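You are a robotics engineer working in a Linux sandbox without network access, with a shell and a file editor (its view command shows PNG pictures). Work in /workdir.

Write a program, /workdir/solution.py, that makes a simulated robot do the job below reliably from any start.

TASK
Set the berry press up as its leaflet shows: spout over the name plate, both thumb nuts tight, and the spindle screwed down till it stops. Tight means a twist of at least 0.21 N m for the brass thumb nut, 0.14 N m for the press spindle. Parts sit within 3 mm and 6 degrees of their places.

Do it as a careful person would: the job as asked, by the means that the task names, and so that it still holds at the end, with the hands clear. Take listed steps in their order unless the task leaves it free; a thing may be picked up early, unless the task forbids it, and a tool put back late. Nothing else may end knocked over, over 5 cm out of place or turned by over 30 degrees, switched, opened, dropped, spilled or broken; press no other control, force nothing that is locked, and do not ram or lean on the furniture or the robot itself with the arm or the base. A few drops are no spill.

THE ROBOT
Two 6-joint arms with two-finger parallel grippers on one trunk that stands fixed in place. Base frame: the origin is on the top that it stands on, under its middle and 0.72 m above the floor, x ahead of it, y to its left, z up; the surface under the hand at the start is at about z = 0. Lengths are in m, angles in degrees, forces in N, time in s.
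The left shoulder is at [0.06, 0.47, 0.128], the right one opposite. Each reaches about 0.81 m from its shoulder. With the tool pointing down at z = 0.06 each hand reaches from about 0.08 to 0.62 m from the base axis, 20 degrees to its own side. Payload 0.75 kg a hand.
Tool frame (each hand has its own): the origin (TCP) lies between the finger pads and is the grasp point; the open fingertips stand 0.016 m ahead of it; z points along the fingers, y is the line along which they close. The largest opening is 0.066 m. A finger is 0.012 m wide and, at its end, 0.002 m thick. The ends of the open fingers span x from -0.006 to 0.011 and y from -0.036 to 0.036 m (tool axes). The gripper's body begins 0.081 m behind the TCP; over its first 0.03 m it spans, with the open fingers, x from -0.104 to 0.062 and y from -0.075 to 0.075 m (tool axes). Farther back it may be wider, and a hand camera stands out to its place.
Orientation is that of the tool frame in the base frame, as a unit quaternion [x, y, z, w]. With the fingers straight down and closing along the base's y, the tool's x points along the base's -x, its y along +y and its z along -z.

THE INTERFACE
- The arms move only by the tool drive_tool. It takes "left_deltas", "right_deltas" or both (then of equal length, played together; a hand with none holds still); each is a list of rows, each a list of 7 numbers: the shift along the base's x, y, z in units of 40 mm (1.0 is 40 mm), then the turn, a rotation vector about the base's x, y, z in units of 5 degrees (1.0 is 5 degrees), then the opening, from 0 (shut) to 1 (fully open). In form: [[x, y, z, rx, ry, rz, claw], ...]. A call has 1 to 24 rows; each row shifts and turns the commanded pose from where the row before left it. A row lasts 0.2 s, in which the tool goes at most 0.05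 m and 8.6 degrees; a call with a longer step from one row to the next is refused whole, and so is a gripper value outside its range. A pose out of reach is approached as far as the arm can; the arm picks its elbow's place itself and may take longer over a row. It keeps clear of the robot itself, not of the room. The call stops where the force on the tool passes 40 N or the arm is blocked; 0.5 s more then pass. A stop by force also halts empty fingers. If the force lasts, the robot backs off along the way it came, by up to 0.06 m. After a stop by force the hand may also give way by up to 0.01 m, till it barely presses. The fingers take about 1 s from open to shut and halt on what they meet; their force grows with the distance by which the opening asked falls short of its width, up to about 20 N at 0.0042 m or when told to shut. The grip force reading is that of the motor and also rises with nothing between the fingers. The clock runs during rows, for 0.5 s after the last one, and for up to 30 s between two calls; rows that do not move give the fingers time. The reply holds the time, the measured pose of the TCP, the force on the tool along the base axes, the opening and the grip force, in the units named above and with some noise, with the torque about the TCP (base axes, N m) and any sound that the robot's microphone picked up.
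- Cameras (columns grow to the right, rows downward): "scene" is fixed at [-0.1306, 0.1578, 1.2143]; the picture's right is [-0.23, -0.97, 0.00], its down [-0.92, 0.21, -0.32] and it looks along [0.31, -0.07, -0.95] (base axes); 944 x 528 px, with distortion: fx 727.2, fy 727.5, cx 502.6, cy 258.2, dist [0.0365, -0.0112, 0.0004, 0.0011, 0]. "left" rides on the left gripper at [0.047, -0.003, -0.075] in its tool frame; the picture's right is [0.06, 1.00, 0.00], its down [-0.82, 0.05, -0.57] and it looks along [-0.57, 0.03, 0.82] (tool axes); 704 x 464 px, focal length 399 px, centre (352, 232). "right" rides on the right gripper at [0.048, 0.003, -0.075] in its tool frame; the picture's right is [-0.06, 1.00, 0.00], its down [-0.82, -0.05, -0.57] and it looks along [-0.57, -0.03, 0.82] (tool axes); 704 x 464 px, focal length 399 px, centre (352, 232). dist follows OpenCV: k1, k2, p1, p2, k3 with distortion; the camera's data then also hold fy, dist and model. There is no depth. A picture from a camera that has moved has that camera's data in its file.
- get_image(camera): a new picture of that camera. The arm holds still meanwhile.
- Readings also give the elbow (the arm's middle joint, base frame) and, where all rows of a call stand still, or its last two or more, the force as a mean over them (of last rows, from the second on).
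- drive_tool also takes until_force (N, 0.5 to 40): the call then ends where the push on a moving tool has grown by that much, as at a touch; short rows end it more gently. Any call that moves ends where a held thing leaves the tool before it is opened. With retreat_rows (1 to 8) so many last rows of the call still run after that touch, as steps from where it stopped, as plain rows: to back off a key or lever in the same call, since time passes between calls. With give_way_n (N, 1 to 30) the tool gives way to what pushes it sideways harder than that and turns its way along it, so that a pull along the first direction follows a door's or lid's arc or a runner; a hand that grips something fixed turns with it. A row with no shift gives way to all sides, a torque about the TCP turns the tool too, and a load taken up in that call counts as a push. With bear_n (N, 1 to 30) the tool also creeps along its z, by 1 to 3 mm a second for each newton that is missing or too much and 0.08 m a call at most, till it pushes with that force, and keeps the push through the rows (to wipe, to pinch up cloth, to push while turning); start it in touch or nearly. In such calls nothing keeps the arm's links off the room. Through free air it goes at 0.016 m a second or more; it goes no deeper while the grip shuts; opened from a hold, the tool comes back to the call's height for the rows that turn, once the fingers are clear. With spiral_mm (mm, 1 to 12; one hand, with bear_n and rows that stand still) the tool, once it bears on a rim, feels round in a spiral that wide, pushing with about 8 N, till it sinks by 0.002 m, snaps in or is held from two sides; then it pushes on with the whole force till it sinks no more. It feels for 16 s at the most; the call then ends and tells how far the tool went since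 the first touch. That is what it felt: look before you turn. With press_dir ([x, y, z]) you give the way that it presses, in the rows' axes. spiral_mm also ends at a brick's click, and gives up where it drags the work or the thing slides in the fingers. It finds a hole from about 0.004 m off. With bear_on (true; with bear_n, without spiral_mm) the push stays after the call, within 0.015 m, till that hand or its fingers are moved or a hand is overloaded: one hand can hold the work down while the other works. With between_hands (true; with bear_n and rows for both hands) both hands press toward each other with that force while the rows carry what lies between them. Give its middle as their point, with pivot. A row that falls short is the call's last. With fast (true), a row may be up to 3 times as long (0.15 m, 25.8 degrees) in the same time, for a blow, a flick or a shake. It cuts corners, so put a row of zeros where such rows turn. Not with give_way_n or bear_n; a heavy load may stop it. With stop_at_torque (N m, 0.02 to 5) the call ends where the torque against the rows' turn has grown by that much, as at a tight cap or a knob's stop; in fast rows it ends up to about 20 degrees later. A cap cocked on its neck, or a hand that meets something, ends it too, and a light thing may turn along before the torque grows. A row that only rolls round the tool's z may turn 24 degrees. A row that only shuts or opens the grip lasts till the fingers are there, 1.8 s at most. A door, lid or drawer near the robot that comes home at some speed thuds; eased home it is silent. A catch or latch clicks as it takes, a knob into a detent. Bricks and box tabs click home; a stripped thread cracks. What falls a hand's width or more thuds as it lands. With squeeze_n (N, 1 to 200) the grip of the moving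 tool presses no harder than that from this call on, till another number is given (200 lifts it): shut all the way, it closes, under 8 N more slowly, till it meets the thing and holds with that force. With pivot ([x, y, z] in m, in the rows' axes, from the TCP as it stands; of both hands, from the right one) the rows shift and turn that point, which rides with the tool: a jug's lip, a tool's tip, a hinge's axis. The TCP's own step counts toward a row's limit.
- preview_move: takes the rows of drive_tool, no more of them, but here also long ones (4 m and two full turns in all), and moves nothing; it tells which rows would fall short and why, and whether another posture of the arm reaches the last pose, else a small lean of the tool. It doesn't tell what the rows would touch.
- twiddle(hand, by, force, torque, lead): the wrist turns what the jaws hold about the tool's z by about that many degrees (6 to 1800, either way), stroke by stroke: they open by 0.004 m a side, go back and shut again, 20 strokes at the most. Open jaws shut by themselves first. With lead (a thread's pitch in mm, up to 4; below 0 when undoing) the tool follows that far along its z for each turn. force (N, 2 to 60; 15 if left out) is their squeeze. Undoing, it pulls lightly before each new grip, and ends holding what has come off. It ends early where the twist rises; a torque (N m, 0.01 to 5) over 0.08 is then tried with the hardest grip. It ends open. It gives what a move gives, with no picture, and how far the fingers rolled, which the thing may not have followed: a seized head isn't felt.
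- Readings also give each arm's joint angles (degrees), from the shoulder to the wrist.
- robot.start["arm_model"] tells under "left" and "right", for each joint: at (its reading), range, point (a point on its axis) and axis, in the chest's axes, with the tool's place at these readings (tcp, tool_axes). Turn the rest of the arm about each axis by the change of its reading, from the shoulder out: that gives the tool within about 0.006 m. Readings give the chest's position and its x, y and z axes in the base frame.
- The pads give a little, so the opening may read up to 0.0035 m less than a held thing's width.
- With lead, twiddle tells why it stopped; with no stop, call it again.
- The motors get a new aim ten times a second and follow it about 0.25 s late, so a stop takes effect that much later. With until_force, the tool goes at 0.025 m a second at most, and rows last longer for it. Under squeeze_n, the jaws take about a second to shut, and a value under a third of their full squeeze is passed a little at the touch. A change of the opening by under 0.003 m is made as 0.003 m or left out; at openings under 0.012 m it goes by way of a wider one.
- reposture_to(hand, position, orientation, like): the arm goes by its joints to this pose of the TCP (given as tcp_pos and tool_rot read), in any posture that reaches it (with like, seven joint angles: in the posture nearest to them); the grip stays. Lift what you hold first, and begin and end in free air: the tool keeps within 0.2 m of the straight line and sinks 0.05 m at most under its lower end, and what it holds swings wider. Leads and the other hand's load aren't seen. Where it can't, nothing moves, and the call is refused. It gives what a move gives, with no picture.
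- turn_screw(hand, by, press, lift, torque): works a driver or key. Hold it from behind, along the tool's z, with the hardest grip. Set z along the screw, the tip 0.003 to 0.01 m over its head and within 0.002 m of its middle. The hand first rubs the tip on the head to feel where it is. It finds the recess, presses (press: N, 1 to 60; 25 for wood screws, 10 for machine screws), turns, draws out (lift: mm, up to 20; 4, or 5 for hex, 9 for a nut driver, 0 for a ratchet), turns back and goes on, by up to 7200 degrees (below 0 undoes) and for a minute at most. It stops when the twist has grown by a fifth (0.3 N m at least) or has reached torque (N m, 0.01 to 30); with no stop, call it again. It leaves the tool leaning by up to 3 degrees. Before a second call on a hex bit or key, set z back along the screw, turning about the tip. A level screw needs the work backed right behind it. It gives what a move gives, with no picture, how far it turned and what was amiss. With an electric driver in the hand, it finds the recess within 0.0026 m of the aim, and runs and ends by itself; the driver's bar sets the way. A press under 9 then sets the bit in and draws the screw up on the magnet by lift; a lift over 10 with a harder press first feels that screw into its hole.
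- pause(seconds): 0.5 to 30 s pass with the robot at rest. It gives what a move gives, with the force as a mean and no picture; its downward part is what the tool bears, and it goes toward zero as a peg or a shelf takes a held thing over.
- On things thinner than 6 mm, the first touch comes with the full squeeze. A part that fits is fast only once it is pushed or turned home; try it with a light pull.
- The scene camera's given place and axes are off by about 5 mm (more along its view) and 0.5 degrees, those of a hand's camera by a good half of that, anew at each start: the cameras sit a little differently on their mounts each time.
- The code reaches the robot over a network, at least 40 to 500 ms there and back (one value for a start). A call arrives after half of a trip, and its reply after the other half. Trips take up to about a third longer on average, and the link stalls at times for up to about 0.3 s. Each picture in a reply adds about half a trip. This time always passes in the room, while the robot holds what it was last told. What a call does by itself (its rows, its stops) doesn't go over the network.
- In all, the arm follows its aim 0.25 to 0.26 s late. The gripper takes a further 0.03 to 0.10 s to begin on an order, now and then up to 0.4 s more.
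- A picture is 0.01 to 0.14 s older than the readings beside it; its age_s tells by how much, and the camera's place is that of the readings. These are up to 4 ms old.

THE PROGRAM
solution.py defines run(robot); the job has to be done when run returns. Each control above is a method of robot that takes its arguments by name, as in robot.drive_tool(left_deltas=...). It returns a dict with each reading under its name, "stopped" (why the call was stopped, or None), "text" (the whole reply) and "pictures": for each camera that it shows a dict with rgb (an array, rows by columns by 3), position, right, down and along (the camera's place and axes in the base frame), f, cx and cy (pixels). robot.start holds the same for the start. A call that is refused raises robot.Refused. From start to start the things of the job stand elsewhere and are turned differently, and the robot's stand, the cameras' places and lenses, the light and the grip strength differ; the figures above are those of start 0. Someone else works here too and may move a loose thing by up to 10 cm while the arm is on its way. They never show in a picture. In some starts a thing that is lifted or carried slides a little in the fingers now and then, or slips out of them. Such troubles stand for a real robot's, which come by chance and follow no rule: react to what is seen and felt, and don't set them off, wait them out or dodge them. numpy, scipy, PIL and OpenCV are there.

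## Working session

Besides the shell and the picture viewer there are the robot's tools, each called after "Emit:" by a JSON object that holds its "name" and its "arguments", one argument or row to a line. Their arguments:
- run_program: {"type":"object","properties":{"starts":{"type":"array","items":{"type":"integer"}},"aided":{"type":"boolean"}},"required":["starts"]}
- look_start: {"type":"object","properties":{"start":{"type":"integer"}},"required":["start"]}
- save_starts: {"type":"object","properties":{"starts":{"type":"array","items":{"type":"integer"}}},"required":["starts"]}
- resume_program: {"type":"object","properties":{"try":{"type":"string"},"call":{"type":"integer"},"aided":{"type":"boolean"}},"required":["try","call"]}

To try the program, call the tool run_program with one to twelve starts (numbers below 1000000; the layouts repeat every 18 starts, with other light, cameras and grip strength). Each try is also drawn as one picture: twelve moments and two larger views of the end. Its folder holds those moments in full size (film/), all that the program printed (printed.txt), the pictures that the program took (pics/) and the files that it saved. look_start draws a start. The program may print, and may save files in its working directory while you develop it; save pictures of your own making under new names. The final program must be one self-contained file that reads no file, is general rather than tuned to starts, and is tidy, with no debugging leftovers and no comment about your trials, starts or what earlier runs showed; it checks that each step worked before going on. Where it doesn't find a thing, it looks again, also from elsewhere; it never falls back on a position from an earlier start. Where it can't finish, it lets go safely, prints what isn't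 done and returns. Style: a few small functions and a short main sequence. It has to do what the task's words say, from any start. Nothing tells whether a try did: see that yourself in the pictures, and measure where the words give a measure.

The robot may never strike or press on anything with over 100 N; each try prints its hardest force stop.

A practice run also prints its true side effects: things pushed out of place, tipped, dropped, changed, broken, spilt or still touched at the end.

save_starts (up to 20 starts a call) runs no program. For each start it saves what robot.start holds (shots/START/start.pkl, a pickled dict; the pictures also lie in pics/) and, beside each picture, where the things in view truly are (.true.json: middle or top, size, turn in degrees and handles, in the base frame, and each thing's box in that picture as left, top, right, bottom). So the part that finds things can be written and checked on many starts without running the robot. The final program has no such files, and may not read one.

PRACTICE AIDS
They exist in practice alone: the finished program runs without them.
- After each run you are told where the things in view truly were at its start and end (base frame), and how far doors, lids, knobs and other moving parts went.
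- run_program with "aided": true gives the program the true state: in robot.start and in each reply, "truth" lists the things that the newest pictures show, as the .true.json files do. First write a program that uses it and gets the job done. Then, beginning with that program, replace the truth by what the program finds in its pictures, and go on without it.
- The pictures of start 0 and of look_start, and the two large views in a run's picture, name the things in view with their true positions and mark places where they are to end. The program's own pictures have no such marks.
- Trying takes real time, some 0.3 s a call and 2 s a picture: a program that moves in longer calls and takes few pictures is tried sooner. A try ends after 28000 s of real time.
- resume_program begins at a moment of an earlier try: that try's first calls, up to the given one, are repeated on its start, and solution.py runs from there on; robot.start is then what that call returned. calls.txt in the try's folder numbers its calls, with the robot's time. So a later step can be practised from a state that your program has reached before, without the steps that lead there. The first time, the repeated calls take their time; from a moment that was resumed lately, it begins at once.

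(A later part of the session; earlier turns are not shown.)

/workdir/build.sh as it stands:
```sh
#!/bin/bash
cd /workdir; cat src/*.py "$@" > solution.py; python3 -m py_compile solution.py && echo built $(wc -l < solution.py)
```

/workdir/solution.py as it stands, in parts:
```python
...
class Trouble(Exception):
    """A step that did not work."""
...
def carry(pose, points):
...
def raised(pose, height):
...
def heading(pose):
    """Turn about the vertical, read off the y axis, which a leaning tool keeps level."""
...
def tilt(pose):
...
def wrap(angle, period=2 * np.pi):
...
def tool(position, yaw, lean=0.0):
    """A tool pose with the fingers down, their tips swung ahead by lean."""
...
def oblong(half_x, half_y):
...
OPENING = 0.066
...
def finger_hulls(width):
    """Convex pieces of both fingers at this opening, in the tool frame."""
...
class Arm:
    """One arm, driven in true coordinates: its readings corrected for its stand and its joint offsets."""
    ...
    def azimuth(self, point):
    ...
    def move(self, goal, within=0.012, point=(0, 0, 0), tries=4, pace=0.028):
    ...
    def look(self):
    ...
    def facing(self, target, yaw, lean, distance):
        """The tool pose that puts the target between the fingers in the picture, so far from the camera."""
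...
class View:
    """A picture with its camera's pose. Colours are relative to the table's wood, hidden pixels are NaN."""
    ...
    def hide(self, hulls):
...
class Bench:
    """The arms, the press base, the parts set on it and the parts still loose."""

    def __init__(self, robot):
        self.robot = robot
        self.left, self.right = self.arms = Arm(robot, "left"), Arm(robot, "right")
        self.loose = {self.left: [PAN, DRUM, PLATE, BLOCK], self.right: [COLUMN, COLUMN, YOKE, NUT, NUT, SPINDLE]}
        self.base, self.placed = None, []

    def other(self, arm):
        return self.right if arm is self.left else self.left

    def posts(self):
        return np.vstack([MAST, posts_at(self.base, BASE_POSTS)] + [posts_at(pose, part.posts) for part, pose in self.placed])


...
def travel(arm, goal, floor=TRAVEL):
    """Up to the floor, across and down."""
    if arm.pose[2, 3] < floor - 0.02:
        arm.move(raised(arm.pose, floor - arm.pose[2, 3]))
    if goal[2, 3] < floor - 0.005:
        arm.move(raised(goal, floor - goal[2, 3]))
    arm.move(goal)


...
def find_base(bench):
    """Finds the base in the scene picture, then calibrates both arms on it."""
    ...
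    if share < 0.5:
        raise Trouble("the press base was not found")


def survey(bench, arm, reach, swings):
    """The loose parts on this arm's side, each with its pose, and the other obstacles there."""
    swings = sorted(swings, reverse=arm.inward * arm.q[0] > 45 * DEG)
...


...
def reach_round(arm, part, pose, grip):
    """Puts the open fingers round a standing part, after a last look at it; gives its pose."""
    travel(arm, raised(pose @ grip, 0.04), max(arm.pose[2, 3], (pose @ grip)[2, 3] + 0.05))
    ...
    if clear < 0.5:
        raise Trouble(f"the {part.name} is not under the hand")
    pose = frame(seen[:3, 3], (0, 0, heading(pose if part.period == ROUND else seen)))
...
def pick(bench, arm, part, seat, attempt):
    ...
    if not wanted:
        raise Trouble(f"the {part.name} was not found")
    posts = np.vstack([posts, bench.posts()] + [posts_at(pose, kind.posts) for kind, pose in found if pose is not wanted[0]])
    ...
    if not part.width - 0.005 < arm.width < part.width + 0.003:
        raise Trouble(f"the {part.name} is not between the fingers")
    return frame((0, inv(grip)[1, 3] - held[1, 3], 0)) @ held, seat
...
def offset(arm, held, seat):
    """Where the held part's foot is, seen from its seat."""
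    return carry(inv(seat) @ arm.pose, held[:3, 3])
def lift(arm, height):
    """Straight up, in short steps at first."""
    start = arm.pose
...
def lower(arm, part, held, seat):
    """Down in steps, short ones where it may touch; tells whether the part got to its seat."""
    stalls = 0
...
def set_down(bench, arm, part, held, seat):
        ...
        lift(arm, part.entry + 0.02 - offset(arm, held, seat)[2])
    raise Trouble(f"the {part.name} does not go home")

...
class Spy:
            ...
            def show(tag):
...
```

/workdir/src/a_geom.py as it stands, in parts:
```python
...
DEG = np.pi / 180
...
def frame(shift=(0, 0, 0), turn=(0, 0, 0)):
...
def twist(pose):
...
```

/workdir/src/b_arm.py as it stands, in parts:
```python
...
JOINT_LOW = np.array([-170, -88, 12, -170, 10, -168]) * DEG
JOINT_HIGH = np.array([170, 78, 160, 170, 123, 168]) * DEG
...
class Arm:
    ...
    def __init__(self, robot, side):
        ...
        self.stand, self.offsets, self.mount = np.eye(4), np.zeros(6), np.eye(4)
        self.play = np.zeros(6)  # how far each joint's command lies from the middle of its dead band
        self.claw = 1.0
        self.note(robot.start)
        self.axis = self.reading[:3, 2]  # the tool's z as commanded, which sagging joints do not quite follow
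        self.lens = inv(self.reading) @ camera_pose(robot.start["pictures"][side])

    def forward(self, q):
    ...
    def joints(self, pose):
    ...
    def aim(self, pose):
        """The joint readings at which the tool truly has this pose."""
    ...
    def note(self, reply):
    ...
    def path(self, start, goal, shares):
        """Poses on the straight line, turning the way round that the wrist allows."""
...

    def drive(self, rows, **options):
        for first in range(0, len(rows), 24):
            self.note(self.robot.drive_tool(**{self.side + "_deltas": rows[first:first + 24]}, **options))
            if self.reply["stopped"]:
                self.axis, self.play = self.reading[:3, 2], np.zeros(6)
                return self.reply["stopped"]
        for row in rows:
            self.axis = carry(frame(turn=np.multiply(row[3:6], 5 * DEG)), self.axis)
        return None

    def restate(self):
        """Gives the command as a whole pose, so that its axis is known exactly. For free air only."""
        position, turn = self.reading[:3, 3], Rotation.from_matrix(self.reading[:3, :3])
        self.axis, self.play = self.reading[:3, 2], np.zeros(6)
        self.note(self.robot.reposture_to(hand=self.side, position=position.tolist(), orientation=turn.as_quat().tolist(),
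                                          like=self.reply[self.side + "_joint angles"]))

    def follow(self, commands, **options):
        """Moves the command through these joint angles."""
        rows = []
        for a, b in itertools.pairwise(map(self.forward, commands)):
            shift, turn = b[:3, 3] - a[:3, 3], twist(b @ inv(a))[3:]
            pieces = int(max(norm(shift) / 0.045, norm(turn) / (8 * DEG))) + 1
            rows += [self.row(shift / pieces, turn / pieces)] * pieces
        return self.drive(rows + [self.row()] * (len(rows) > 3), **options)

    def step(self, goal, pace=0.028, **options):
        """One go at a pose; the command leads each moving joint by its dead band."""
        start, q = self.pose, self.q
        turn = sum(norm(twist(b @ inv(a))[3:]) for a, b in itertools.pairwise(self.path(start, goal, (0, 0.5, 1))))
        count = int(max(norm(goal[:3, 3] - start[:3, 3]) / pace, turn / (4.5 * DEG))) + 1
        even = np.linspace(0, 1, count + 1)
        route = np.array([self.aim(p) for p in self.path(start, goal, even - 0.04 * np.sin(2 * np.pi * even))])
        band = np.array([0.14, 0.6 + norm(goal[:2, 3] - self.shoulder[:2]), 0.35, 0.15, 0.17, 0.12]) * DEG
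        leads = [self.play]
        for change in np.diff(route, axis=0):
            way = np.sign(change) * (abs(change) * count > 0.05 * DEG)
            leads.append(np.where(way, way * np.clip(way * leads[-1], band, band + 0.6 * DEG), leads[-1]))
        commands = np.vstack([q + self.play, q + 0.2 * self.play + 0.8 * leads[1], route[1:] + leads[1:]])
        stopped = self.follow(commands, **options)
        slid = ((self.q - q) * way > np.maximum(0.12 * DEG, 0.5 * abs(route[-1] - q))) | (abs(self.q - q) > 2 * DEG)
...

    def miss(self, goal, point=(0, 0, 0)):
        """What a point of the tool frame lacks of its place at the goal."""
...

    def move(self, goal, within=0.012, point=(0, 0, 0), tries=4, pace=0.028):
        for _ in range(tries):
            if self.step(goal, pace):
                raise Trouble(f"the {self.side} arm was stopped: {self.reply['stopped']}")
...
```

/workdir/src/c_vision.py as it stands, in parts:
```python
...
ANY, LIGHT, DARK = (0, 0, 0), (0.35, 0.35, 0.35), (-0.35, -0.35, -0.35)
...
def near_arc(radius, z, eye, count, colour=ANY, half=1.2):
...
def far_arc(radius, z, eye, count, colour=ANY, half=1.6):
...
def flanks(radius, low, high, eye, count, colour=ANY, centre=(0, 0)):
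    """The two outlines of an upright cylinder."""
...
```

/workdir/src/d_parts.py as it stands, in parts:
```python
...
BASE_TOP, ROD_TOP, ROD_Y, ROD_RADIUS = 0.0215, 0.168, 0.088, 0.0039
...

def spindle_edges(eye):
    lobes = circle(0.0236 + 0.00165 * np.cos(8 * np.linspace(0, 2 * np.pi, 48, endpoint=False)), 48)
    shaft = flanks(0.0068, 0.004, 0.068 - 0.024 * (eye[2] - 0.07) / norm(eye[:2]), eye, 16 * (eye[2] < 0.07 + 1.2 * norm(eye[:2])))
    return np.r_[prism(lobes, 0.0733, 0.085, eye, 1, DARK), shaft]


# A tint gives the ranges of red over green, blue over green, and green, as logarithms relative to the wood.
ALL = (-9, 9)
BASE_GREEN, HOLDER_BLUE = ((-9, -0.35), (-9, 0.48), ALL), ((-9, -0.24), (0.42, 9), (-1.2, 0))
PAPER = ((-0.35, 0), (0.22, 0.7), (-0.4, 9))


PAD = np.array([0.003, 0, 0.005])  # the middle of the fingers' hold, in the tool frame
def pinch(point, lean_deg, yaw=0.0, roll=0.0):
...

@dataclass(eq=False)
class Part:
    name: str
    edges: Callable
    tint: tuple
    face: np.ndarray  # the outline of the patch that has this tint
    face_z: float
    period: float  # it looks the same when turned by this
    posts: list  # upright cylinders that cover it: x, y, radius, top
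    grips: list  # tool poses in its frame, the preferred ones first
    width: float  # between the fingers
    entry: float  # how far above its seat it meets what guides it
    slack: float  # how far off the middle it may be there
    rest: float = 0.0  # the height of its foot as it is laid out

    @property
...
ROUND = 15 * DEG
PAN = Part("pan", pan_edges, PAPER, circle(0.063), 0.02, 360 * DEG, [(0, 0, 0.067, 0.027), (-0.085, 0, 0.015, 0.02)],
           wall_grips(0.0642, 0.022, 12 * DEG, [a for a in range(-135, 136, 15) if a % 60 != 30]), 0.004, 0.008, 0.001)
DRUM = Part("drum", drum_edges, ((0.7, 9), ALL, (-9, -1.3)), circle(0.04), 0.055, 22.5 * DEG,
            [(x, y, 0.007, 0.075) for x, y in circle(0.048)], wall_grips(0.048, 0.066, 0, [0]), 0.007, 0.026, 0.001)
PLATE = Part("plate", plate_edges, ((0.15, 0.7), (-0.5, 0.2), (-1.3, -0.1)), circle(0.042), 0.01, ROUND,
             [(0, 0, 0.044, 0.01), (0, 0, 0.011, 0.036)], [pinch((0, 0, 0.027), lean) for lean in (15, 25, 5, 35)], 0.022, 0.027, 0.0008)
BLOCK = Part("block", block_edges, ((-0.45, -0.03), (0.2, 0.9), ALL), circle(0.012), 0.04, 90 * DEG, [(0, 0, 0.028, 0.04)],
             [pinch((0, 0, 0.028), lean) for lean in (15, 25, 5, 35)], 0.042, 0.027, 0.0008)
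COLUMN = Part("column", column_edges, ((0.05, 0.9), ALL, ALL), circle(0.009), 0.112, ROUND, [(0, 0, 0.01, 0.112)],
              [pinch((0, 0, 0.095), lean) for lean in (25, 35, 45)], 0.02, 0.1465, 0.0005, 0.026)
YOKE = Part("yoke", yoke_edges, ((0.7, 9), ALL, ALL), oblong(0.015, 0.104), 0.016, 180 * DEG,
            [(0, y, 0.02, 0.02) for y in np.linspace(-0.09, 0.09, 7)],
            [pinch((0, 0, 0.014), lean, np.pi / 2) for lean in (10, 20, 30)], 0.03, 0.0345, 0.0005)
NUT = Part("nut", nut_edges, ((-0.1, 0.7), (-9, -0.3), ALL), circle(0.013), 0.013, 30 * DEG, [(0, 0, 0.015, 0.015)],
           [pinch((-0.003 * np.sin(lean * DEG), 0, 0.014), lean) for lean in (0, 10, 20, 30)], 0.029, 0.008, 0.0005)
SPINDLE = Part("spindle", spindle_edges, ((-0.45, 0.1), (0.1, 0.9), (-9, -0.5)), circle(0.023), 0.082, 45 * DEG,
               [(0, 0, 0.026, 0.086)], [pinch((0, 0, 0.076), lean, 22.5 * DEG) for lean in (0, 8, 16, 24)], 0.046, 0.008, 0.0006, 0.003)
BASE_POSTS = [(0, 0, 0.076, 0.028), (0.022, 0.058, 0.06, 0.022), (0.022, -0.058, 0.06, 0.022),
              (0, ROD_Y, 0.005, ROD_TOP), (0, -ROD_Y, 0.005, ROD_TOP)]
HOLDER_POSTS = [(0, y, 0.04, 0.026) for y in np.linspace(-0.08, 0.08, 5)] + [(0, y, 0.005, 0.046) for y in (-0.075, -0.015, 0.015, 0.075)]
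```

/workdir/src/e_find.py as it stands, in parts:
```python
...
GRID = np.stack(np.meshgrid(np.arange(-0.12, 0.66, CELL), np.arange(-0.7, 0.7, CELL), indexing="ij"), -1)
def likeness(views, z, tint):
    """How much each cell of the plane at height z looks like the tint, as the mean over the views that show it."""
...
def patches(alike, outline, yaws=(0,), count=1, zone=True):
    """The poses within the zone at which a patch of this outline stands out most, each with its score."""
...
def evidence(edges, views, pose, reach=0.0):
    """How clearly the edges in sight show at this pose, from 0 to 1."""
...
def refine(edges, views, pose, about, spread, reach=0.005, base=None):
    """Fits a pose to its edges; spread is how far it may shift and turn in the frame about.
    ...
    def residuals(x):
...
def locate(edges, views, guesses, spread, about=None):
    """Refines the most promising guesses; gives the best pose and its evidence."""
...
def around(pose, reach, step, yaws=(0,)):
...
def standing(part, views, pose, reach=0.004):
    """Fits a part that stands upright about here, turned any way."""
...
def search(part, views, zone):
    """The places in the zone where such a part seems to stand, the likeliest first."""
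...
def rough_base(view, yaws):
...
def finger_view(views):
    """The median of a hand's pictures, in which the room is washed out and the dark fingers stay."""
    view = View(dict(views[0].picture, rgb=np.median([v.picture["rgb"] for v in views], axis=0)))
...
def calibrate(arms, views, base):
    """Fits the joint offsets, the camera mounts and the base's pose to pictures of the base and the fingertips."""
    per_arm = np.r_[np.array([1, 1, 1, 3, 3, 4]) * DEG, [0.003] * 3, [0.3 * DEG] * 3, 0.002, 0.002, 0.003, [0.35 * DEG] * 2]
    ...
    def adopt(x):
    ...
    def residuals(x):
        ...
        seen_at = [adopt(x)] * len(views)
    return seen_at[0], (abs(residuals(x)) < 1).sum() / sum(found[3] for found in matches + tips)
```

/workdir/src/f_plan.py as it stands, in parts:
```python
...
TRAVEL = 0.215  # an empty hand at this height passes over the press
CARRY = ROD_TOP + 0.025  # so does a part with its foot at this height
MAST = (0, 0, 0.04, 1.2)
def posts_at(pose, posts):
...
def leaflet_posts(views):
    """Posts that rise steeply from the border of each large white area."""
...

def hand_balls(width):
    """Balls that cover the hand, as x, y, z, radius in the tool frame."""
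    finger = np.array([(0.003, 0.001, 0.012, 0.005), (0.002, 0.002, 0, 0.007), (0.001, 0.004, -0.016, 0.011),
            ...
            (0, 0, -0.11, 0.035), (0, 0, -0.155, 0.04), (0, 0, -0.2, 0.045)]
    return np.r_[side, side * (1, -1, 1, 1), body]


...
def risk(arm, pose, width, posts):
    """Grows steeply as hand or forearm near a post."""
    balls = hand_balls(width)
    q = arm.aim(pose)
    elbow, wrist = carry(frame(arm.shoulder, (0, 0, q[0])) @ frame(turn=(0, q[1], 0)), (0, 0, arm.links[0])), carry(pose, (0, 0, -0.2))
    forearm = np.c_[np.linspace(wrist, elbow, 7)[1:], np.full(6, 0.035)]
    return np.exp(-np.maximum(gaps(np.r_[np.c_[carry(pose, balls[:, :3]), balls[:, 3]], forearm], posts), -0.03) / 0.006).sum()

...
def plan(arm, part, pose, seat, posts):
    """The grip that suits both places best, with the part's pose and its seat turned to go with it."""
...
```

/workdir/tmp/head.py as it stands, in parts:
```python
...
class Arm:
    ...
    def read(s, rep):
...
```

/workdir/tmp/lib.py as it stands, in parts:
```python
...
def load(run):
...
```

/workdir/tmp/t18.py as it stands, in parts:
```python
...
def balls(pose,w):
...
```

```bash
cd /workdir && cp -r src tmp/src_ctx4 && python3 - <<'E'
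s=open('src/b_arm.py').read()
s=s.replace('''        self.play = np.zeros(6)  # how far each joint's command lies from the middle of its dead band
''','''        self.bias = np.zeros(6)  # what the joints were last found to sag beyond the rule
''')
s=s.replace('''        self.axis = self.reading[:3, 2]  # the tool's z as commanded, which sagging joints do not quite follow
''','''        self.command = self.reading
''')
a=s.index('    def drive(');b=s.index('    def miss(')
s=s[:a]+'''    def drive(self, rows, **options):
        """Plays the rows and keeps track of the commanded pose; tells why it was stopped, if it was."""
        for first in range(0, len(rows), 24):
            self.note(self.robot.drive_tool(**{self.side + "_deltas": rows[first:first + 24]}, **options))
            if self.reply["stopped"]:
                self.command = self.reading
                return self.reply["stopped"]
            for row in np.array(rows[first:first + 24]):
                place = self.command[:3, 3]
                self.command = frame(place + 0.04 * row[:3], 5 * DEG * row[3:6]) @ frame(-place) @ self.command
        return None

    def restate(self):
        """Gives the command anew as a whole pose, so that it is known exactly. For free air only."""
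        self.command = self.sagless(self.q)
        self.note(self.robot.reposture_to(hand=self.side, position=self.command[:3, 3].tolist(), like=self.reply[self.side + "_joint angles"],
                                          orientation=Rotation.from_matrix(self.command[:3, :3]).as_quat().tolist()))

    def sag(self, q):
        return self.bias + (0, 2.8 * DEG * norm(self.forward(q)[:2, 3] - self.shoulder[:2]), 0, 0, 0, 0)

    def sagless(self, q):
        """The command under which the joints rest at q in the middle of their dead bands."""
        return self.forward(np.clip(q - self.sag(q), JOINT_LOW - 2 * DEG, JOINT_HIGH + 2 * DEG))

    @property
    def play(self):
        """How far each joint's command lies from the middle of its dead band."""
        return self.joints(self.command) + self.sag(self.q) - self.q

    def follow(self, route):
        """Moves the command through these joint angles."""
        rows = []
        for a, b in itertools.pairwise([self.command, *map(self.sagless, route)]):
            shift, turn = b[:3, 3] - a[:3, 3], twist(b @ inv(a))[3:]
            pieces = int(max(norm(shift) / 0.045, norm(turn) / (8 * DEG))) + 1
            rows += [self.row(shift / pieces, turn / pieces)] * pieces
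        return self.drive(rows + [self.row()] * (len(rows) > 3))

    def step(self, goal):
        """One go at a pose; the command leads each moving joint by its dead band."""
        start, q = self.pose, self.q
        turn = sum(norm(twist(b @ inv(a))[3:]) for a, b in itertools.pairwise(self.path(start, goal, (0, 0.5, 1))))
        count = int(max(norm(goal[:3, 3] - start[:3, 3]) / 0.028, turn / (4.5 * DEG))) + 1
        even = np.linspace(0, 1, count + 1)
        route = np.array([self.aim(p) for p in self.path(start, goal, even - 0.04 * np.sin(2 * np.pi * even))])
        band = np.array([0.14, 0.55 + norm(goal[:2, 3] - self.shoulder[:2]), 0.35, 0.15, 0.17, 0.12]) * DEG
        leads = [self.play]
        for change in np.diff(route, axis=0):
            way = np.sign(change) * (abs(change) * count > 0.05 * DEG)
            leads.append(np.where(way, way * np.clip(way * leads[-1], band, band + 0.6 * DEG), leads[-1]))
        stopped = self.follow([q + 0.2 * leads[0] + 0.8 * leads[1], *(route[1:] + leads[1:])])
        slid = ((self.q - q) * way > np.maximum(0.12 * DEG, 0.5 * abs(route[-1] - q))) | (abs(self.q - q) > 2 * DEG)
        if not stopped:
            self.bias = self.bias + slid * (np.sign(leads[-1]) * band - self.play)
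        return stopped

    def roll(self, angle, sink=0.0, pace=23 * DEG, **options):
        """Turns the wrist alone, clockwise as seen from behind, while the command sinks by so much."""
        count = int(abs(angle) / pace) + 1
        return self.drive([self.row((0, 0, -sink / count), self.command[:3, 2] * angle / count)] * count + [self.row()], **options)

    def relax(self):
        self.follow([self.q])

'''+s[b:]
s=s.replace("point=(0, 0, 0), tries=4, pace=0.028):","point=(0, 0, 0), tries=4):").replace("self.step(goal, pace)","self.step(goal)")
open('src/b_arm.py','w').write(s)

s=open('src/d_parts.py').read()
a=s.index('def spindle_edges(');b=s.index('# A tint gives')
s=s[:a]+'''def spindle_edges(eye):
    knob = np.r_[near_arc(0.0243, 0.0719, eye, 20, ANY, 1.1), near_arc(0.0243, 0.0824, eye, 28, DARK, 1.9),
                 far_arc(0.0214, 0.0857, eye, 20, DARK, 1.1)]
    outward = knob[:, :2] / norm(knob[:, :2], axis=1, keepdims=True)
    lobe = 8 * np.arctan2(outward[:, 1:], outward[:, :1])
    knob[:, :2] += 0.0015 * np.cos(lobe) * outward
    knob[:, 3:5] -= 0.5 * np.sin(lobe) * outward
    return np.r_[knob, flanks(0.0069, 0.012, 0.045, eye, 12 * (eye[2] < 0.07 + 1.2 * norm(eye[:2])))]


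'''+s[b:]
open('src/d_parts.py','w').write(s)
E
sed -n 95,125p src/b_arm.py | head -5; python3 - <<'E'
import pickle
S=pickle.load(open('/workdir/shots/0/start.pkl','rb')) if __import__('os').path.exists('/workdir/shots/0/start.pkl') else None
print(S['arm_model']['left']['range'], S['arm_model']['left']['at'])
E
```

```text
        return None

    def restate(self):
        """Gives the command anew as a whole pose, so that it is known exactly. For free air only."""
        self.command = self.sagless(self.q)
[[-175.0, 175.0], [-104.0, 70.0], [0.0, 0.0], [2.0, 178.0], [-175.0, 175.0], [-105.0, 126.0], [-175.0, 175.0]] [0.08, -19.28, 0.0, 91.02, -0.05, 108.85, 0.06]
```

```bash
cd /workdir && python3 - <<'E'
s=open('src/d_parts.py').read()
s=s.replace('''    slack: float  # how far off the middle it may be there
''','''    keyed: bool = False  # whether its turn matters
''')
s=s.replace("0.004, 0.008, 0.001)","0.004, 0.008, keyed=True)").replace("0.007, 0.026, 0.001)","0.007, 0.026)").replace("0.022, 0.027, 0.0008)","0.022, 0.027)")
s=s.replace("0.042, 0.027, 0.0008)","0.042, 0.027, keyed=True)").replace("0.02, 0.1465, 0.0005, 0.026)","0.02, 0.1465, rest=0.026)")
s=s.replace("0.03, 0.0345, 0.0005)","0.03, 0.0345, keyed=True)").replace("0.029, 0.008, 0.0005)","0.029, 0.008)").replace("0.046, 0.008, 0.0006, 0.003)","0.046, 0.008, rest=0.003)")
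s=s.replace('''BASE_POSTS = ''','''

@dataclass
class Thread:
    part: Part
    grip: np.ndarray  # upright, with the wrist's axis on the part's
    pitch: float
    first_z: float  # the height of the part's foot as it rests on the thread
    last_z: float  # and when it is down
    torque: float  # N m, with a margin over what counts as tight


ROD_THREAD = Thread(NUT, pinch((-0.002, 0, 0.014), 0), 0.00125, 0.16, 0.1528, 0.3)
YOKE_THREAD = Thread(SPINDLE, pinch((-0.002, 0, 0.075), 0, 22.5 * DEG), 0.006, 0.1518, 0.129, 0.22)
BASE_POSTS = ''')
open('src/d_parts.py','w').write(s)

s=open('src/e_find.py').read()
s=s.replace('''    """Fits the joint offsets, the camera mounts and the base's pose to pictures of the base and the fingertips."""''',
'''    """Fits the joint offsets and the camera mounts to pictures of the base and the fingertips.

    Gives the base's pose, or None if the pictures do not agree.
    """''')
s=s.replace('''    return seen_at[0], (abs(residuals(x)) < 1).sum() / sum(found[3] for found in matches + tips)
''','''    if (abs(residuals(x)) < 1).sum() > 0.5 * sum(found[3] for found in matches + tips):
        return seen_at[0]
    adopt(0 * x)
    return None
''')
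open('src/e_find.py','w').write(s)

s=open('src/f_plan.py').read()
s=s.replace('''def hand_balls(width):
    """Balls that cover the hand, as x, y, z, radius in the tool frame."""''','''def hand_balls(pose, width):
    """Balls that cover a hand at this pose: x, y, z, radius."""''')
s=s.replace('''    return np.r_[side, side * (1, -1, 1, 1), body]
''','''    balls = np.r_[side, side * (1, -1, 1, 1), body]
    return np.c_[carry(pose, balls[:, :3]), balls[:, 3]]


def hands_apart(pose, other):
    """The gap between an open hand at this pose and the other arm's hand."""
    a, b = hand_balls(pose, OPENING)[:, None], hand_balls(other.pose, other.width)
    return (norm(a[..., :3] - b[:, :3], axis=-1) - a[..., 3] - b[:, 3]).min()
''')
s=s.replace("    balls = hand_balls(width)\n    q = arm.aim(pose)","    q = arm.aim(pose)").replace("np.r_[np.c_[carry(pose, balls[:, :3]), balls[:, 3]], forearm]","np.r_[hand_balls(pose, width), forearm]")
open('src/f_plan.py','w').write(s)
E
cat > src/g_task.py <<'E'
# ---------------------------------------------------------------- looking about

UPRIGHT = (0.006, 0.006, 0.002, 0.5 * DEG, 0.5 * DEG, 5 * DEG)  # how far a standing part may be from where it was seen
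IN_HAND = (0.004, 0.0015, 0.004, 2.5 * DEG, 6 * DEG, 2.5 * DEG)  # the same for a held part, about the pads
FINE = (0.002, 0.002, 0.002, 2 * DEG, 2 * DEG, 3 * DEG)
CLEAR = 0.5  # the evidence from which on a part counts as seen
SURVEYS = [(0.15, (-5, 30, 65, 100)), (0.25, (-15, 15, 45, 75))]  # reach of the hand and its swings in degrees


class Bench:
    """The arms, the press base, the parts set on it and the parts still loose."""

    def __init__(self, robot):
        self.robot = robot
        self.left, self.right = self.arms = Arm(robot, "left"), Arm(robot, "right")
        self.loose = {self.left: [PAN, DRUM, PLATE, BLOCK], self.right: [COLUMN, COLUMN, YOKE, NUT, NUT, SPINDLE]}
        self.untightened = [NUT, NUT, SPINDLE]
        self.base, self.placed = None, []

    def other(self, arm):
        return self.right if arm is self.left else self.left

    def posts(self):
        return np.vstack([MAST, posts_at(self.base, BASE_POSTS)] + [posts_at(pose, part.posts) for part, pose in self.placed])

    def seat(self, z, y=0.0, over=None):
        """A pose square to the base: on its y axis, or over a part that is already set."""
        x, y = (0, y) if over is None else carry(inv(self.base), over[:3, 3])[:2]
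        return self.base @ frame((x, y, z))


def perch(arm, swing_deg=65, reach=0.15):
    swing = arm.inward * swing_deg * DEG
    return tool((*arm.shoulder[:2] + reach * np.array([np.cos(swing), np.sin(swing)]), 0.33), swing, -5 * DEG)


def travel(arm, goal, floor=TRAVEL):
    """Up to the floor, across and down."""
    if arm.pose[2, 3] < floor - 0.02:
        arm.move(raised(arm.pose, floor - arm.pose[2, 3]))
    if goal[2, 3] < floor - 0.005:
        arm.move(raised(goal, floor - goal[2, 3]))
    arm.move(goal)


def look_from(arm, pose):
    travel(arm, pose)
    return arm.look()


def base_views(arm, base):
    views = [look_from(arm, perch(arm))]
    for yaw, lean, distance in ((45, 20, 0.36), (30, 0, 0.3), (67, 0, 0.26), (150, 0, 0.28), (120, 0, 0.3), (90, 20, 0.36), (75, 35, 0.38)):
        pose = arm.facing(base[:3, 3] + (0, -0.03 * arm.inward, 0.06), arm.inward * yaw * DEG, lean * DEG, distance)
        views.append(look_from(arm, raised(pose, max(0.225 - pose[2, 3], 0))))
    travel(arm, perch(arm))
    return views


def find_base(bench):
    """Finds the base roughly, with the scene camera or else a hand's, then calibrates both arms on it."""
    for arm in bench.arms:
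        arm.restate()
        travel(arm, perch(arm, 0))
    for eye in (None, *bench.arms):
        view = look_from(eye, perch(eye)) if eye else View(bench.robot.get_image(camera="scene")["pictures"]["scene"])
        base, score = rough_base(view, np.arange(-40, 41, 2) * DEG)
        if score > 0.3:
            bench.base = calibrate(bench.arms, [(arm, view) for arm in bench.arms for view in base_views(arm, base)], base)
            if bench.base is not None:
                return
    raise Trouble("the press base was not found")


def survey(bench, arm, reach, swings):
    """The loose parts on this arm's side, each with its pose, and the other obstacles there."""
    swings = sorted(swings, reverse=arm.inward * arm.q[0] > 45 * DEG)
    views = [look_from(arm, perch(arm, swing, reach)) for swing in swings]
    distance = norm(GRID - arm.shoulder[:2], axis=-1)
    table = (distance > 0.11) & (distance < 0.62) & (abs(GRID[..., 1]) < 0.62) & (norm(GRID - bench.base[:2, 3], axis=-1) > 0.11)
    posts, found, zones = [leaflet_posts(views)], [], {}
    if arm is bench.right:
        holder, _ = patches(likeness(views, 0.026, HOLDER_BLUE), oblong(0.035, 0.11), np.arange(0, 180, 4) * DEG, 1, table)[0]
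        posts.append(posts_at(holder, HOLDER_POSTS))
        zones[COLUMN] = zones[SPINDLE] = (abs((GRID - holder[:2, 3]) @ holder[:2, :2]) < (0.015, 0.1)).all(-1)
    for part in dict.fromkeys(bench.loose[arm]):
        seen = search(part, views, zones.get(part, table))[:bench.loose[arm].count(part)]
        found += [(part, pose) for pose, _, clear in seen if clear > CLEAR]
    return found, np.vstack(posts)


def find_loose(bench, arm, part, attempt):
    """The pose of such a part on the table, seen from close by, and the obstacles round it."""
    found, posts = survey(bench, arm, *SURVEYS[attempt % 2])
    wanted = [pose for kind, pose in found if kind is part]
    if not wanted:
        raise Trouble(f"the {part.name} was not found")
    posts = np.vstack([posts, bench.posts()] + [posts_at(pose, kind.posts) for kind, pose in found if pose is not wanted[0]])
    target = carry(wanted[0], (0, 0, 0.8 * part.face_z))
    eye = arm.facing(target, arm.azimuth(target), 0, 0.2)
    while eye[2, 3] < TRAVEL and risk(arm, eye, OPENING, posts) > 0.05:
        eye = raised(eye, 0.02)
    pose, clear = standing(part, [look_from(arm, eye)], wanted[0], 0.006)
    if clear < CLEAR:
        raise Trouble(f"the {part.name} is no longer where it was seen")
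    return pose, posts


def watch(bench, arm, target):
    """Two pictures of a point on the press, taken by this arm from well clear of the other hand."""
    other = bench.other(arm)
    for distance in np.arange(0.28, 0.4, 0.02):
        stations = [arm.facing(target, arm.inward * yaw * DEG, 25 * DEG, distance) for yaw in (40, 105)]
        stations = [raised(station, max(TRAVEL - station[2, 3], 0)) for station in stations]
        if min(hands_apart(pose, other) for pose in arm.path(*stations, np.linspace(0, 1, 5))) > 0.045:
            break
    views = [look_from(arm, station) for station in sorted(stations, key=lambda station: norm(station - arm.pose))]
    for view in views:
        view.hide(carry(other.pose, hull) for hull in finger_hulls(other.width))
        view.posts = posts_at(bench.base, BASE_POSTS[-2:])
    return views


def gauge(bench, arm, part, guesses, spread, about=None):
    """The pose of a part at the press and its evidence, as both hands' cameras see it against the base."""
    views = watch(bench, bench.other(arm), guesses[0][:3, 3]) + [arm.look()]
    pose, _ = locate(part.edges, views, guesses, spread, about)
    if part.period != ROUND:
        pose, _ = locate(part.edges, views, around(pose, 0, 1, np.arange(-3, 4) * min(part.period / 7, 5 * DEG)), FINE)
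    pose = refine(part.edges, views, pose, pose, np.array(FINE), 0.003, bench.base)
    return pose, evidence(part.edges, views, pose)


def measure(bench, arm, part, held):
    """The held part's pose in the tool frame, allowing for a slide between the fingers."""
    pads = arm.pose @ frame(PAD)
    guesses = [pads @ frame((x, 0, z), (0, sag, 0)) @ frame(-PAD) @ held
               for x, z, sag in itertools.product((0, -0.005, 0.005), (0, -0.004, 0.004), np.array([0, -6, 6]) * DEG)]
    pose, _ = gauge(bench, arm, part, guesses, IN_HAND, pads)
    return inv(arm.pose) @ pose


def inspect(bench, arm, part, pose):
    """The pose of a part that was let go about here, or None if it is not there."""
    guesses = [frame(shift) @ pose for shift in itertools.product((0, -0.003, 0.003), repeat=3)]
    pose, clear = gauge(bench, arm, part, guesses, FINE)
    return pose if clear > CLEAR else None


# ---------------------------------------------------------------- handling

def reach_round(arm, part, pose, grip):
    """Puts the open fingers round a standing part, after a last look at it; gives its pose."""
    travel(arm, raised(pose @ grip, 0.04), max(arm.pose[2, 3], (pose @ grip)[2, 3] + 0.05))
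    pose, clear = locate(part.edges, [arm.look()], around(pose, 0.003, 0.003), UPRIGHT)
    if clear < CLEAR:
        raise Trouble(f"the {part.name} is not under the hand")
    arm.grip(part.width + 0.018)
    arm.move(raised(pose @ grip, 0.024), 0.002)
    arm.move(pose @ grip, 0.0012)
    return pose


def holds(arm, part):
    return arm.claw == 0 and max(part.width - 0.005, 0.001) < arm.width < part.width + 0.004


def shut(arm, part):
    arm.grip(0)
    if not holds(arm, part):
        raise Trouble(f"the {part.name} is not between the fingers")


def pick(arm, part, pose, seat, posts):
    """Grips a part; gives its pose in the tool frame and its seat, turned to suit the grip."""
    _, grip, pose, seat = plan(arm, part, pose, seat, posts)
    pose = reach_round(arm, part, pose, grip)
    held = inv(arm.pose) @ pose
    shut(arm, part)
    return frame((0, inv(grip)[1, 3] - held[1, 3], 0)) @ held, seat


def offset(arm, held, seat):
    """Where the held part's foot is, seen from its seat."""
    return carry(inv(seat) @ arm.pose, held[:3, 3])


def lift(arm, height):
    """Straight up, in short steps at first."""
    start = arm.pose
    for rise in (0.008, 0.018, 0.03):
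        arm.move(raised(start, min(rise, height)), tries=1)
    arm.move(raised(start, height), 0.004)


def bring(arm, part, held, seat):
    """Lifts the held part over the press's height and carries it above a seat."""
    floor = max(CARRY - seat[2, 3], part.entry + 0.025)
    lift(arm, floor - offset(arm, held, seat)[2])
    arm.move(raised(seat, floor) @ inv(held))


def lower(arm, part, held, seat):
    """Down in steps, short ones where it may touch; tells whether the part got to its seat."""
    stalls = 0
    while (height := offset(arm, held, seat)[2]) > 0.002 and stalls < 4:
        stride = np.clip(0.5 * min(abs(height - part.entry), height + 0.004), 0.004, 0.014)
        arm.move(raised(seat, max(height - stride, 0) - 0.001 * stalls) @ inv(held), tries=1)
        stalls = stalls + 1 if offset(arm, held, seat)[2] > height - 0.0007 else 0
    arm.relax()
    return height < 0.0035


def set_down(bench, arm, part, held, seat):
    """Carries a held part to its seat and lowers it home; gives its pose. If that fails, the part is put back."""
    origin = arm.pose @ held
    bring(arm, part, held, seat)
    held = measure(bench, arm, part, held)
    for _ in range(4):
        if not part.keyed:
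            seat = frame(seat[:3, 3], (0, 0, heading(arm.pose @ held)))
        arm.move(raised(seat, part.entry + 0.03) @ inv(held), 0.003)
        arm.move(raised(seat, part.entry + 0.02) @ inv(held), tries=1)
        held = measure(bench, arm, part, held)
        if lower(arm, part, held, seat):
            return arm.pose @ held
        lift(arm, part.entry + 0.02 - offset(arm, held, seat)[2])
    bring(arm, part, held, origin)
    lower(arm, part, held, origin)
    raise Trouble(f"the {part.name} does not go home")


def let_go(arm, part):
    arm.grip(max(part.width + 0.018, arm.width))
    if arm.pose[2, 3] < 0.26:
        lift(arm, 0.05)
    arm.grip(OPENING)


def seated(part, pose, seat, within):
    off = inv(seat) @ pose
    turned = part.keyed and abs(wrap(heading(off), part.period)) > within * 2 * DEG / 0.001
    return norm(off[:2, 3]) < within and abs(off[2, 3]) < 0.003 and tilt(off) < 5 * DEG and not turned


def fit(bench, arm, part, seat):
    """Brings a loose part to its seat and checks it there; gives its pose."""
    pose = None
    for attempt in range(6):
        try:
            pose, posts = find_loose(bench, arm, part, attempt) if pose is None else (pose, bench.posts())
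            pose = set_down(bench, arm, part, *pick(arm, part, pose, seat, posts))
        except Trouble as trouble:
            print(f"Trying again: {trouble}.")
            pose = None
        let_go(arm, part)
        if pose is not None:
            pose = inspect(bench, arm, part, pose)
        travel(bench.other(arm), perch(bench.other(arm)))
        if pose is not None and seated(part, pose, seat, 0.002 if attempt < 2 else 0.003):
            bench.loose[arm].remove(part)
            bench.placed.append((part, pose))
            return pose
    raise Trouble(f"the {part.name} could not be set")


E
cat > dev/dev.py <<'E'

# ------------------------------------------------ dev harness
import pickle, sys, time
np.set_printoptions(precision=1, suppress=True, linewidth=200)
LOG = []; CALLS = []
OUT = open('dev.txt', 'w')
class Spy:
    def __init__(self, robot, n=0):
        self.robot, self.start, self.n, self.clock, self.truth = robot, robot.start, n, 0, None
    def __getattr__(self, name):
        f = getattr(self.robot, name)
        if not callable(f) or name == 'Refused': return f
        def call(**kw):
            self.n += 1
            r = f(**kw); self.clock = r.get('clock', self.clock)
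            CALLS.append((self.n, name, kw, {k: v for k, v in r.items() if k != 'pictures'}))
            if 'truth' in r: self.truth = r['truth']
            if r.get('stopped'): say('STOP', name, r['stopped'][:110])
            if 'heard' in r['text'] or 'sound' in r['text']: say('SOUND', [l for l in r['text'].splitlines() if 'heard' in l or 'sound' in l])
            return r
        return call
SPY = [None]
_print = print
def say(*a):
    _print(f'[{SPY[0].n} {SPY[0].clock:.0f}s]', *a, file=OUT, flush=True)
def print(*a):
    say('PRINT', *a); _print(*a)
def mm(pose):
    t = twist(pose); return np.r_[t[:3] * 1e3, t[3:] / DEG]
def spy_on(name, show):
    f = globals()[name]
    def g(*a, **k):
        r = f(*a, **k); show(r, *a, **k); return r
    globals()[name] = g
def keep(tag, part, views, pose, **kw):
    LOG.append(dict(tag=tag, n=SPY[0].n, part=part, pose=pose, views=[(v.picture, v.pose.copy(), np.packbits(np.isnan(v.rgb[..., 0]))) for v in views], **kw))
NAMES = {p.edges: p.name for p in (PAN, DRUM, PLATE, BLOCK, COLUMN, YOKE, NUT, SPINDLE)}
PARTS = {p.name: p for p in (PAN, DRUM, PLATE, BLOCK, COLUMN, YOKE, NUT, SPINDLE)}
def _refine(r, edges, views, pose, about, spread, reach=0.005, base=None):
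    if base is not None: keep('gauge', NAMES.get(edges), views, r, base=base, about=about)
spy_on('refine', _refine)
def _locate(r, edges, views, guesses, spread, about=None):
    if spread is UPRIGHT: keep('pre', NAMES[edges], views, r[0]); say('pre-grasp', mm(inv(guesses[len(guesses)//2]) @ r[0]), round(r[1], 2))
spy_on('locate', _locate)
spy_on('calibrate', lambda r, arms, *a: say('calib', None if r is None else mm(r), [a.offsets / DEG for a in arms]))
def _search(r, part, views, zone):
    if not LOG or LOG[-1]['tag'] != 'survey' or LOG[-1]['n'] != SPY[0].n: keep('survey', part.name, views, np.eye(4), found={})
    LOG[-1]['found'][part.name] = r
spy_on('search', _search)
spy_on('survey', lambda r, *a: say('survey', *[f"{k}:" + ','.join('(%.0f %.0f %.2f %.2f)' % (*q[:2, 3] * 1e3, s, c) for q, s, c in v[:3]) for k, v in LOG[-1]['found'].items()]))
def _standing(r, part, views, pose, reach=0.004):
    if reach == 0.006: keep('close', part.name, views, r[0]); say('close', mm(inv(pose) @ r[0]), round(r[1], 2))
spy_on('standing', _standing)
spy_on('plan', lambda r, arm, part, *a: say('plan', part.name, round(r[0], 2), 'tilt', round(180 - tilt(r[1]) / DEG), 'yaws', round(heading(r[2] @ r[1]) / DEG), round(heading(r[3] @ r[1]) / DEG)))
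spy_on('gauge', lambda r, bench, arm, part, guesses, *a: say('gauge', part.name, 'moved', mm(inv(guesses[0]) @ r[0]), 'at', mm(inv(bench.base) @ r[0]), round(r[1], 2)))
def checkpoint(bench, **extra):
    state = dict(base=bench.base, placed=[(p.name, q) for p, q in bench.placed], loose=[[p.name for p in bench.loose[a]] for a in bench.arms],
                 arms=[{k: v for k, v in a.__dict__.items() if k != 'robot'} for a in bench.arms], n=SPY[0].n, extra=extra)
    pickle.dump(state, open(f'state{SPY[0].n}.pkl', 'wb'))
def begin(robot, path=None):
    if path is None:
        SPY[0] = Spy(robot); return Bench(SPY[0]), {}
    state = pickle.load(open(path, 'rb')); SPY[0] = Spy(robot, state['n'])
    bench = Bench.__new__(Bench); bench.robot = SPY[0]; bench.untightened = [NUT, NUT, SPINDLE]
    bench.left, bench.right = bench.arms = Arm.__new__(Arm), Arm.__new__(Arm)
    for a, d in zip(bench.arms, state['arms']):
        d.pop('play', 0); a.__dict__.update(d); a.robot = SPY[0]
        if 'command' not in d: a.bias = np.zeros(6); a.restate()
    bench.base = state['base']; bench.placed = [(PARTS[n], q) for n, q in state['placed']]
    bench.loose = {a: [PARTS[n] for n in l] for a, l in zip(bench.arms, state['loose'])}
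    return bench, state['extra']
def finish():
    pickle.dump(LOG, open('log.pkl', 'wb')); pickle.dump(CALLS, open('calls.pkl', 'wb'))
def _lower(arm, part, held, seat, lower=lower):
    trace = []; step = arm.step
    def traced(*a, **k):
        r = step(*a, **k); trace.append('(%.1f %.1f %.1f)' % tuple(offset(arm, held, seat) * 1e3)); return r
    arm.step = traced
    try: return lower(arm, part, held, seat)
    finally:
        del arm.step; say('lower', ' '.join(trace))
lower = _lower
spy_on('pick', lambda r, arm, *a: say('gripped', arm.width))
def truth(name=''):
    return [(t['centre'], t['yaw'], t['tilt']) for t in SPY[0].truth or [] if name in t['name'] and norm(np.subtract(t['centre'][:2], (.24, -.01))) < .15]
spy_on('fit', lambda r, bench, arm, part, *a: (say('PLACED', part.name, mm(inv(bench.base) @ r), truth(part.name)), checkpoint(bench)))
E
cat > dev/e1.py <<'E'
def tz(arm): return np.round(arm.reply[arm.side + '_moment'][2], 2)
STROKE = 270 * DEG
def screw(bench, arm, th, pose, torque):
    part, grip = th.part, th.grip
    if arm is bench.left: travel(bench.right, perch(bench.right))
    yaw = heading(pose @ grip); want = arm.azimuth(pose[:3, 3]) + STROKE / 2
    pose = frame(pose[:3, 3], (0, 0, heading(pose) + want - yaw - wrap(want - yaw, part.period)))
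    travel(arm, raised(pose @ grip, .04), max(arm.pose[2, 3], (pose @ grip)[2, 3] + 0.05)); arm.restate()
    pose = reach_round(arm, part, pose, grip); arm.relax()
    sunk = 0
    for k in range(12):
        goal = raised(pose, -min(sunk, th.first_z - th.last_z)) @ grip
        m0 = arm.miss(goal)
        if norm(m0 * (1, 1, .6)) > .002: arm.move(goal, .0015, tries=3); arm.relax()
        m1 = arm.miss(goal); q0 = arm.q[5]
        arm.grip(0); w = arm.width; t0 = tz(arm)
        stopped = arm.roll(STROKE, th.pitch * .75, pace=12 * DEG, stop_at_torque=torque)
        turned = arm.q[5] - q0; t1 = tz(arm); w1 = arm.width; m2 = arm.miss(goal)
        sunk += th.pitch * turned / (2 * np.pi)
        if stopped: break
        arm.grip(part.width + .014)
        arm.roll(-STROKE)
        arm.look()
        say(k, 'miss', m0 * 1e3, m1 * 1e3, m2 * 1e3, 'w', w, w1, 'T', t0, t1, 'turned', round(turned / DEG), truth(part.name))
    say('end', k, 'miss', m0 * 1e3, m1 * 1e3, m2 * 1e3, 'w', w, w1, 'T', t0, t1, 'turned', round(turned / DEG))
    def curve():
        q0 = arm.q[5]; T = []
        for k in range(16):
            arm.drive([arm.row(turn=arm.command[:3, 2] * (1 if k < 8 else 3) * DEG), arm.row(), arm.row(), arm.row()])
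            T.append(f'({(arm.q[5] - q0) / DEG:.1f} {tz(arm)} {arm.width * 1e3:.1f})')
        say('curve', *T)
    arm.look(); say(truth(part.name)); curve(); arm.look(); say(truth(part.name))
    let_go(arm, part)
    pose = inspect(bench, arm, part, frame((*pose[:2, 3], th.last_z), (0, 0, heading(pose))))
    travel(bench.other(arm), perch(bench.other(arm)))
    checkpoint(bench, pose=pose)
def run(robot):
    bench, X = begin(robot, '/workdir/runs/022_start0/state550.pkl')
    try:
        travel(bench.left, perch(bench.left))
        screw(bench, bench.left, ROD_THREAD, fit(bench, bench.right, NUT, bench.seat(.160, ROD_Y)), .15)
        travel(bench.left, perch(bench.left))
        screw(bench, bench.right, ROD_THREAD, fit(bench, bench.right, NUT, bench.seat(.160, -ROD_Y)), .25)
        screw(bench, bench.right, YOKE_THREAD, fit(bench, bench.right, SPINDLE, bench.seat(.1518)), .15)
    finally:
        finish()
E
./build.sh dev/dev.py dev/e1.py && python3 -m pyflakes solution.py 2>/dev/null | head
```

```text
built 1208
```

Emit:
{"name": "resume_program", "arguments": {
  "try": "022_start0",
  "call": 550,
  "aided": true
}}

```text
start 0: the program ran to its end; ended at 1527 s after 453 calls; force stops 0; side effects: none; picture: runs/029_start0/film.png
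truly, at the start (base frame, m): juice pan middle [0.17, 0.199, 0.013], turned -102.0 degrees; slatted press drum middle [0.213, 0.406, 0.038], turned -96.0 degrees; pressing plate middle [0.386, 0.297, 0.018], turned -108.0 degrees; pressure block middle [0.355, 0.16, 0.02], turned -90.0 degrees; red yoke middle [0.181, -0.3, 0.012], turned -96.0 degrees; oak column middle [0.325, -0.305, 0.082], turned -99.0 degrees; oak column middle [0.316, -0.365, 0.082], turned -99.0 degrees; press spindle middle [0.303, -0.449, 0.047], turned -99.0 degrees; brass thumb nut middle [0.274, -0.213, 0.008], turned -94.0 degrees; brass thumb nut middle [0.369, -0.23, 0.008], turned -120.0 degrees; carousel leaflet middle [0.485, -0.46, 0.133], turned 85.0 degrees; spindle holder middle [0.314, -0.38, 0.023], turned -99.0 degrees; press leaflet middle [0.572, 0.376, 0.133], turned -95.0 degrees
truly, at the end (base frame, m): juice pan middle [0.236, -0.018, 0.037], turned -97.0 degrees; slatted press drum middle [0.253, -0.019, 0.066], turned -150.0 degrees; pressing plate middle [0.25, -0.02, 0.096], turned -121.0 degrees; pressure block middle [0.25, -0.019, 0.11], turned -95.0 degrees; red yoke middle [0.249, -0.02, 0.148], turned -95.0 degrees; oak column middle [0.242, -0.107, 0.08], turned -80.0 degrees; oak column middle [0.258, 0.069, 0.08], turned -82.0 degrees; press spindle middle [0.249, -0.02, 0.174], turned -63.0 degrees; brass thumb nut middle [0.257, 0.069, 0.162], turned -125.0 degrees; brass thumb nut middle [0.242, -0.106, 0.162], turned -68.0 degrees; spindle holder middle [0.314, -0.38, 0.023], turned -99.0 degrees
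```

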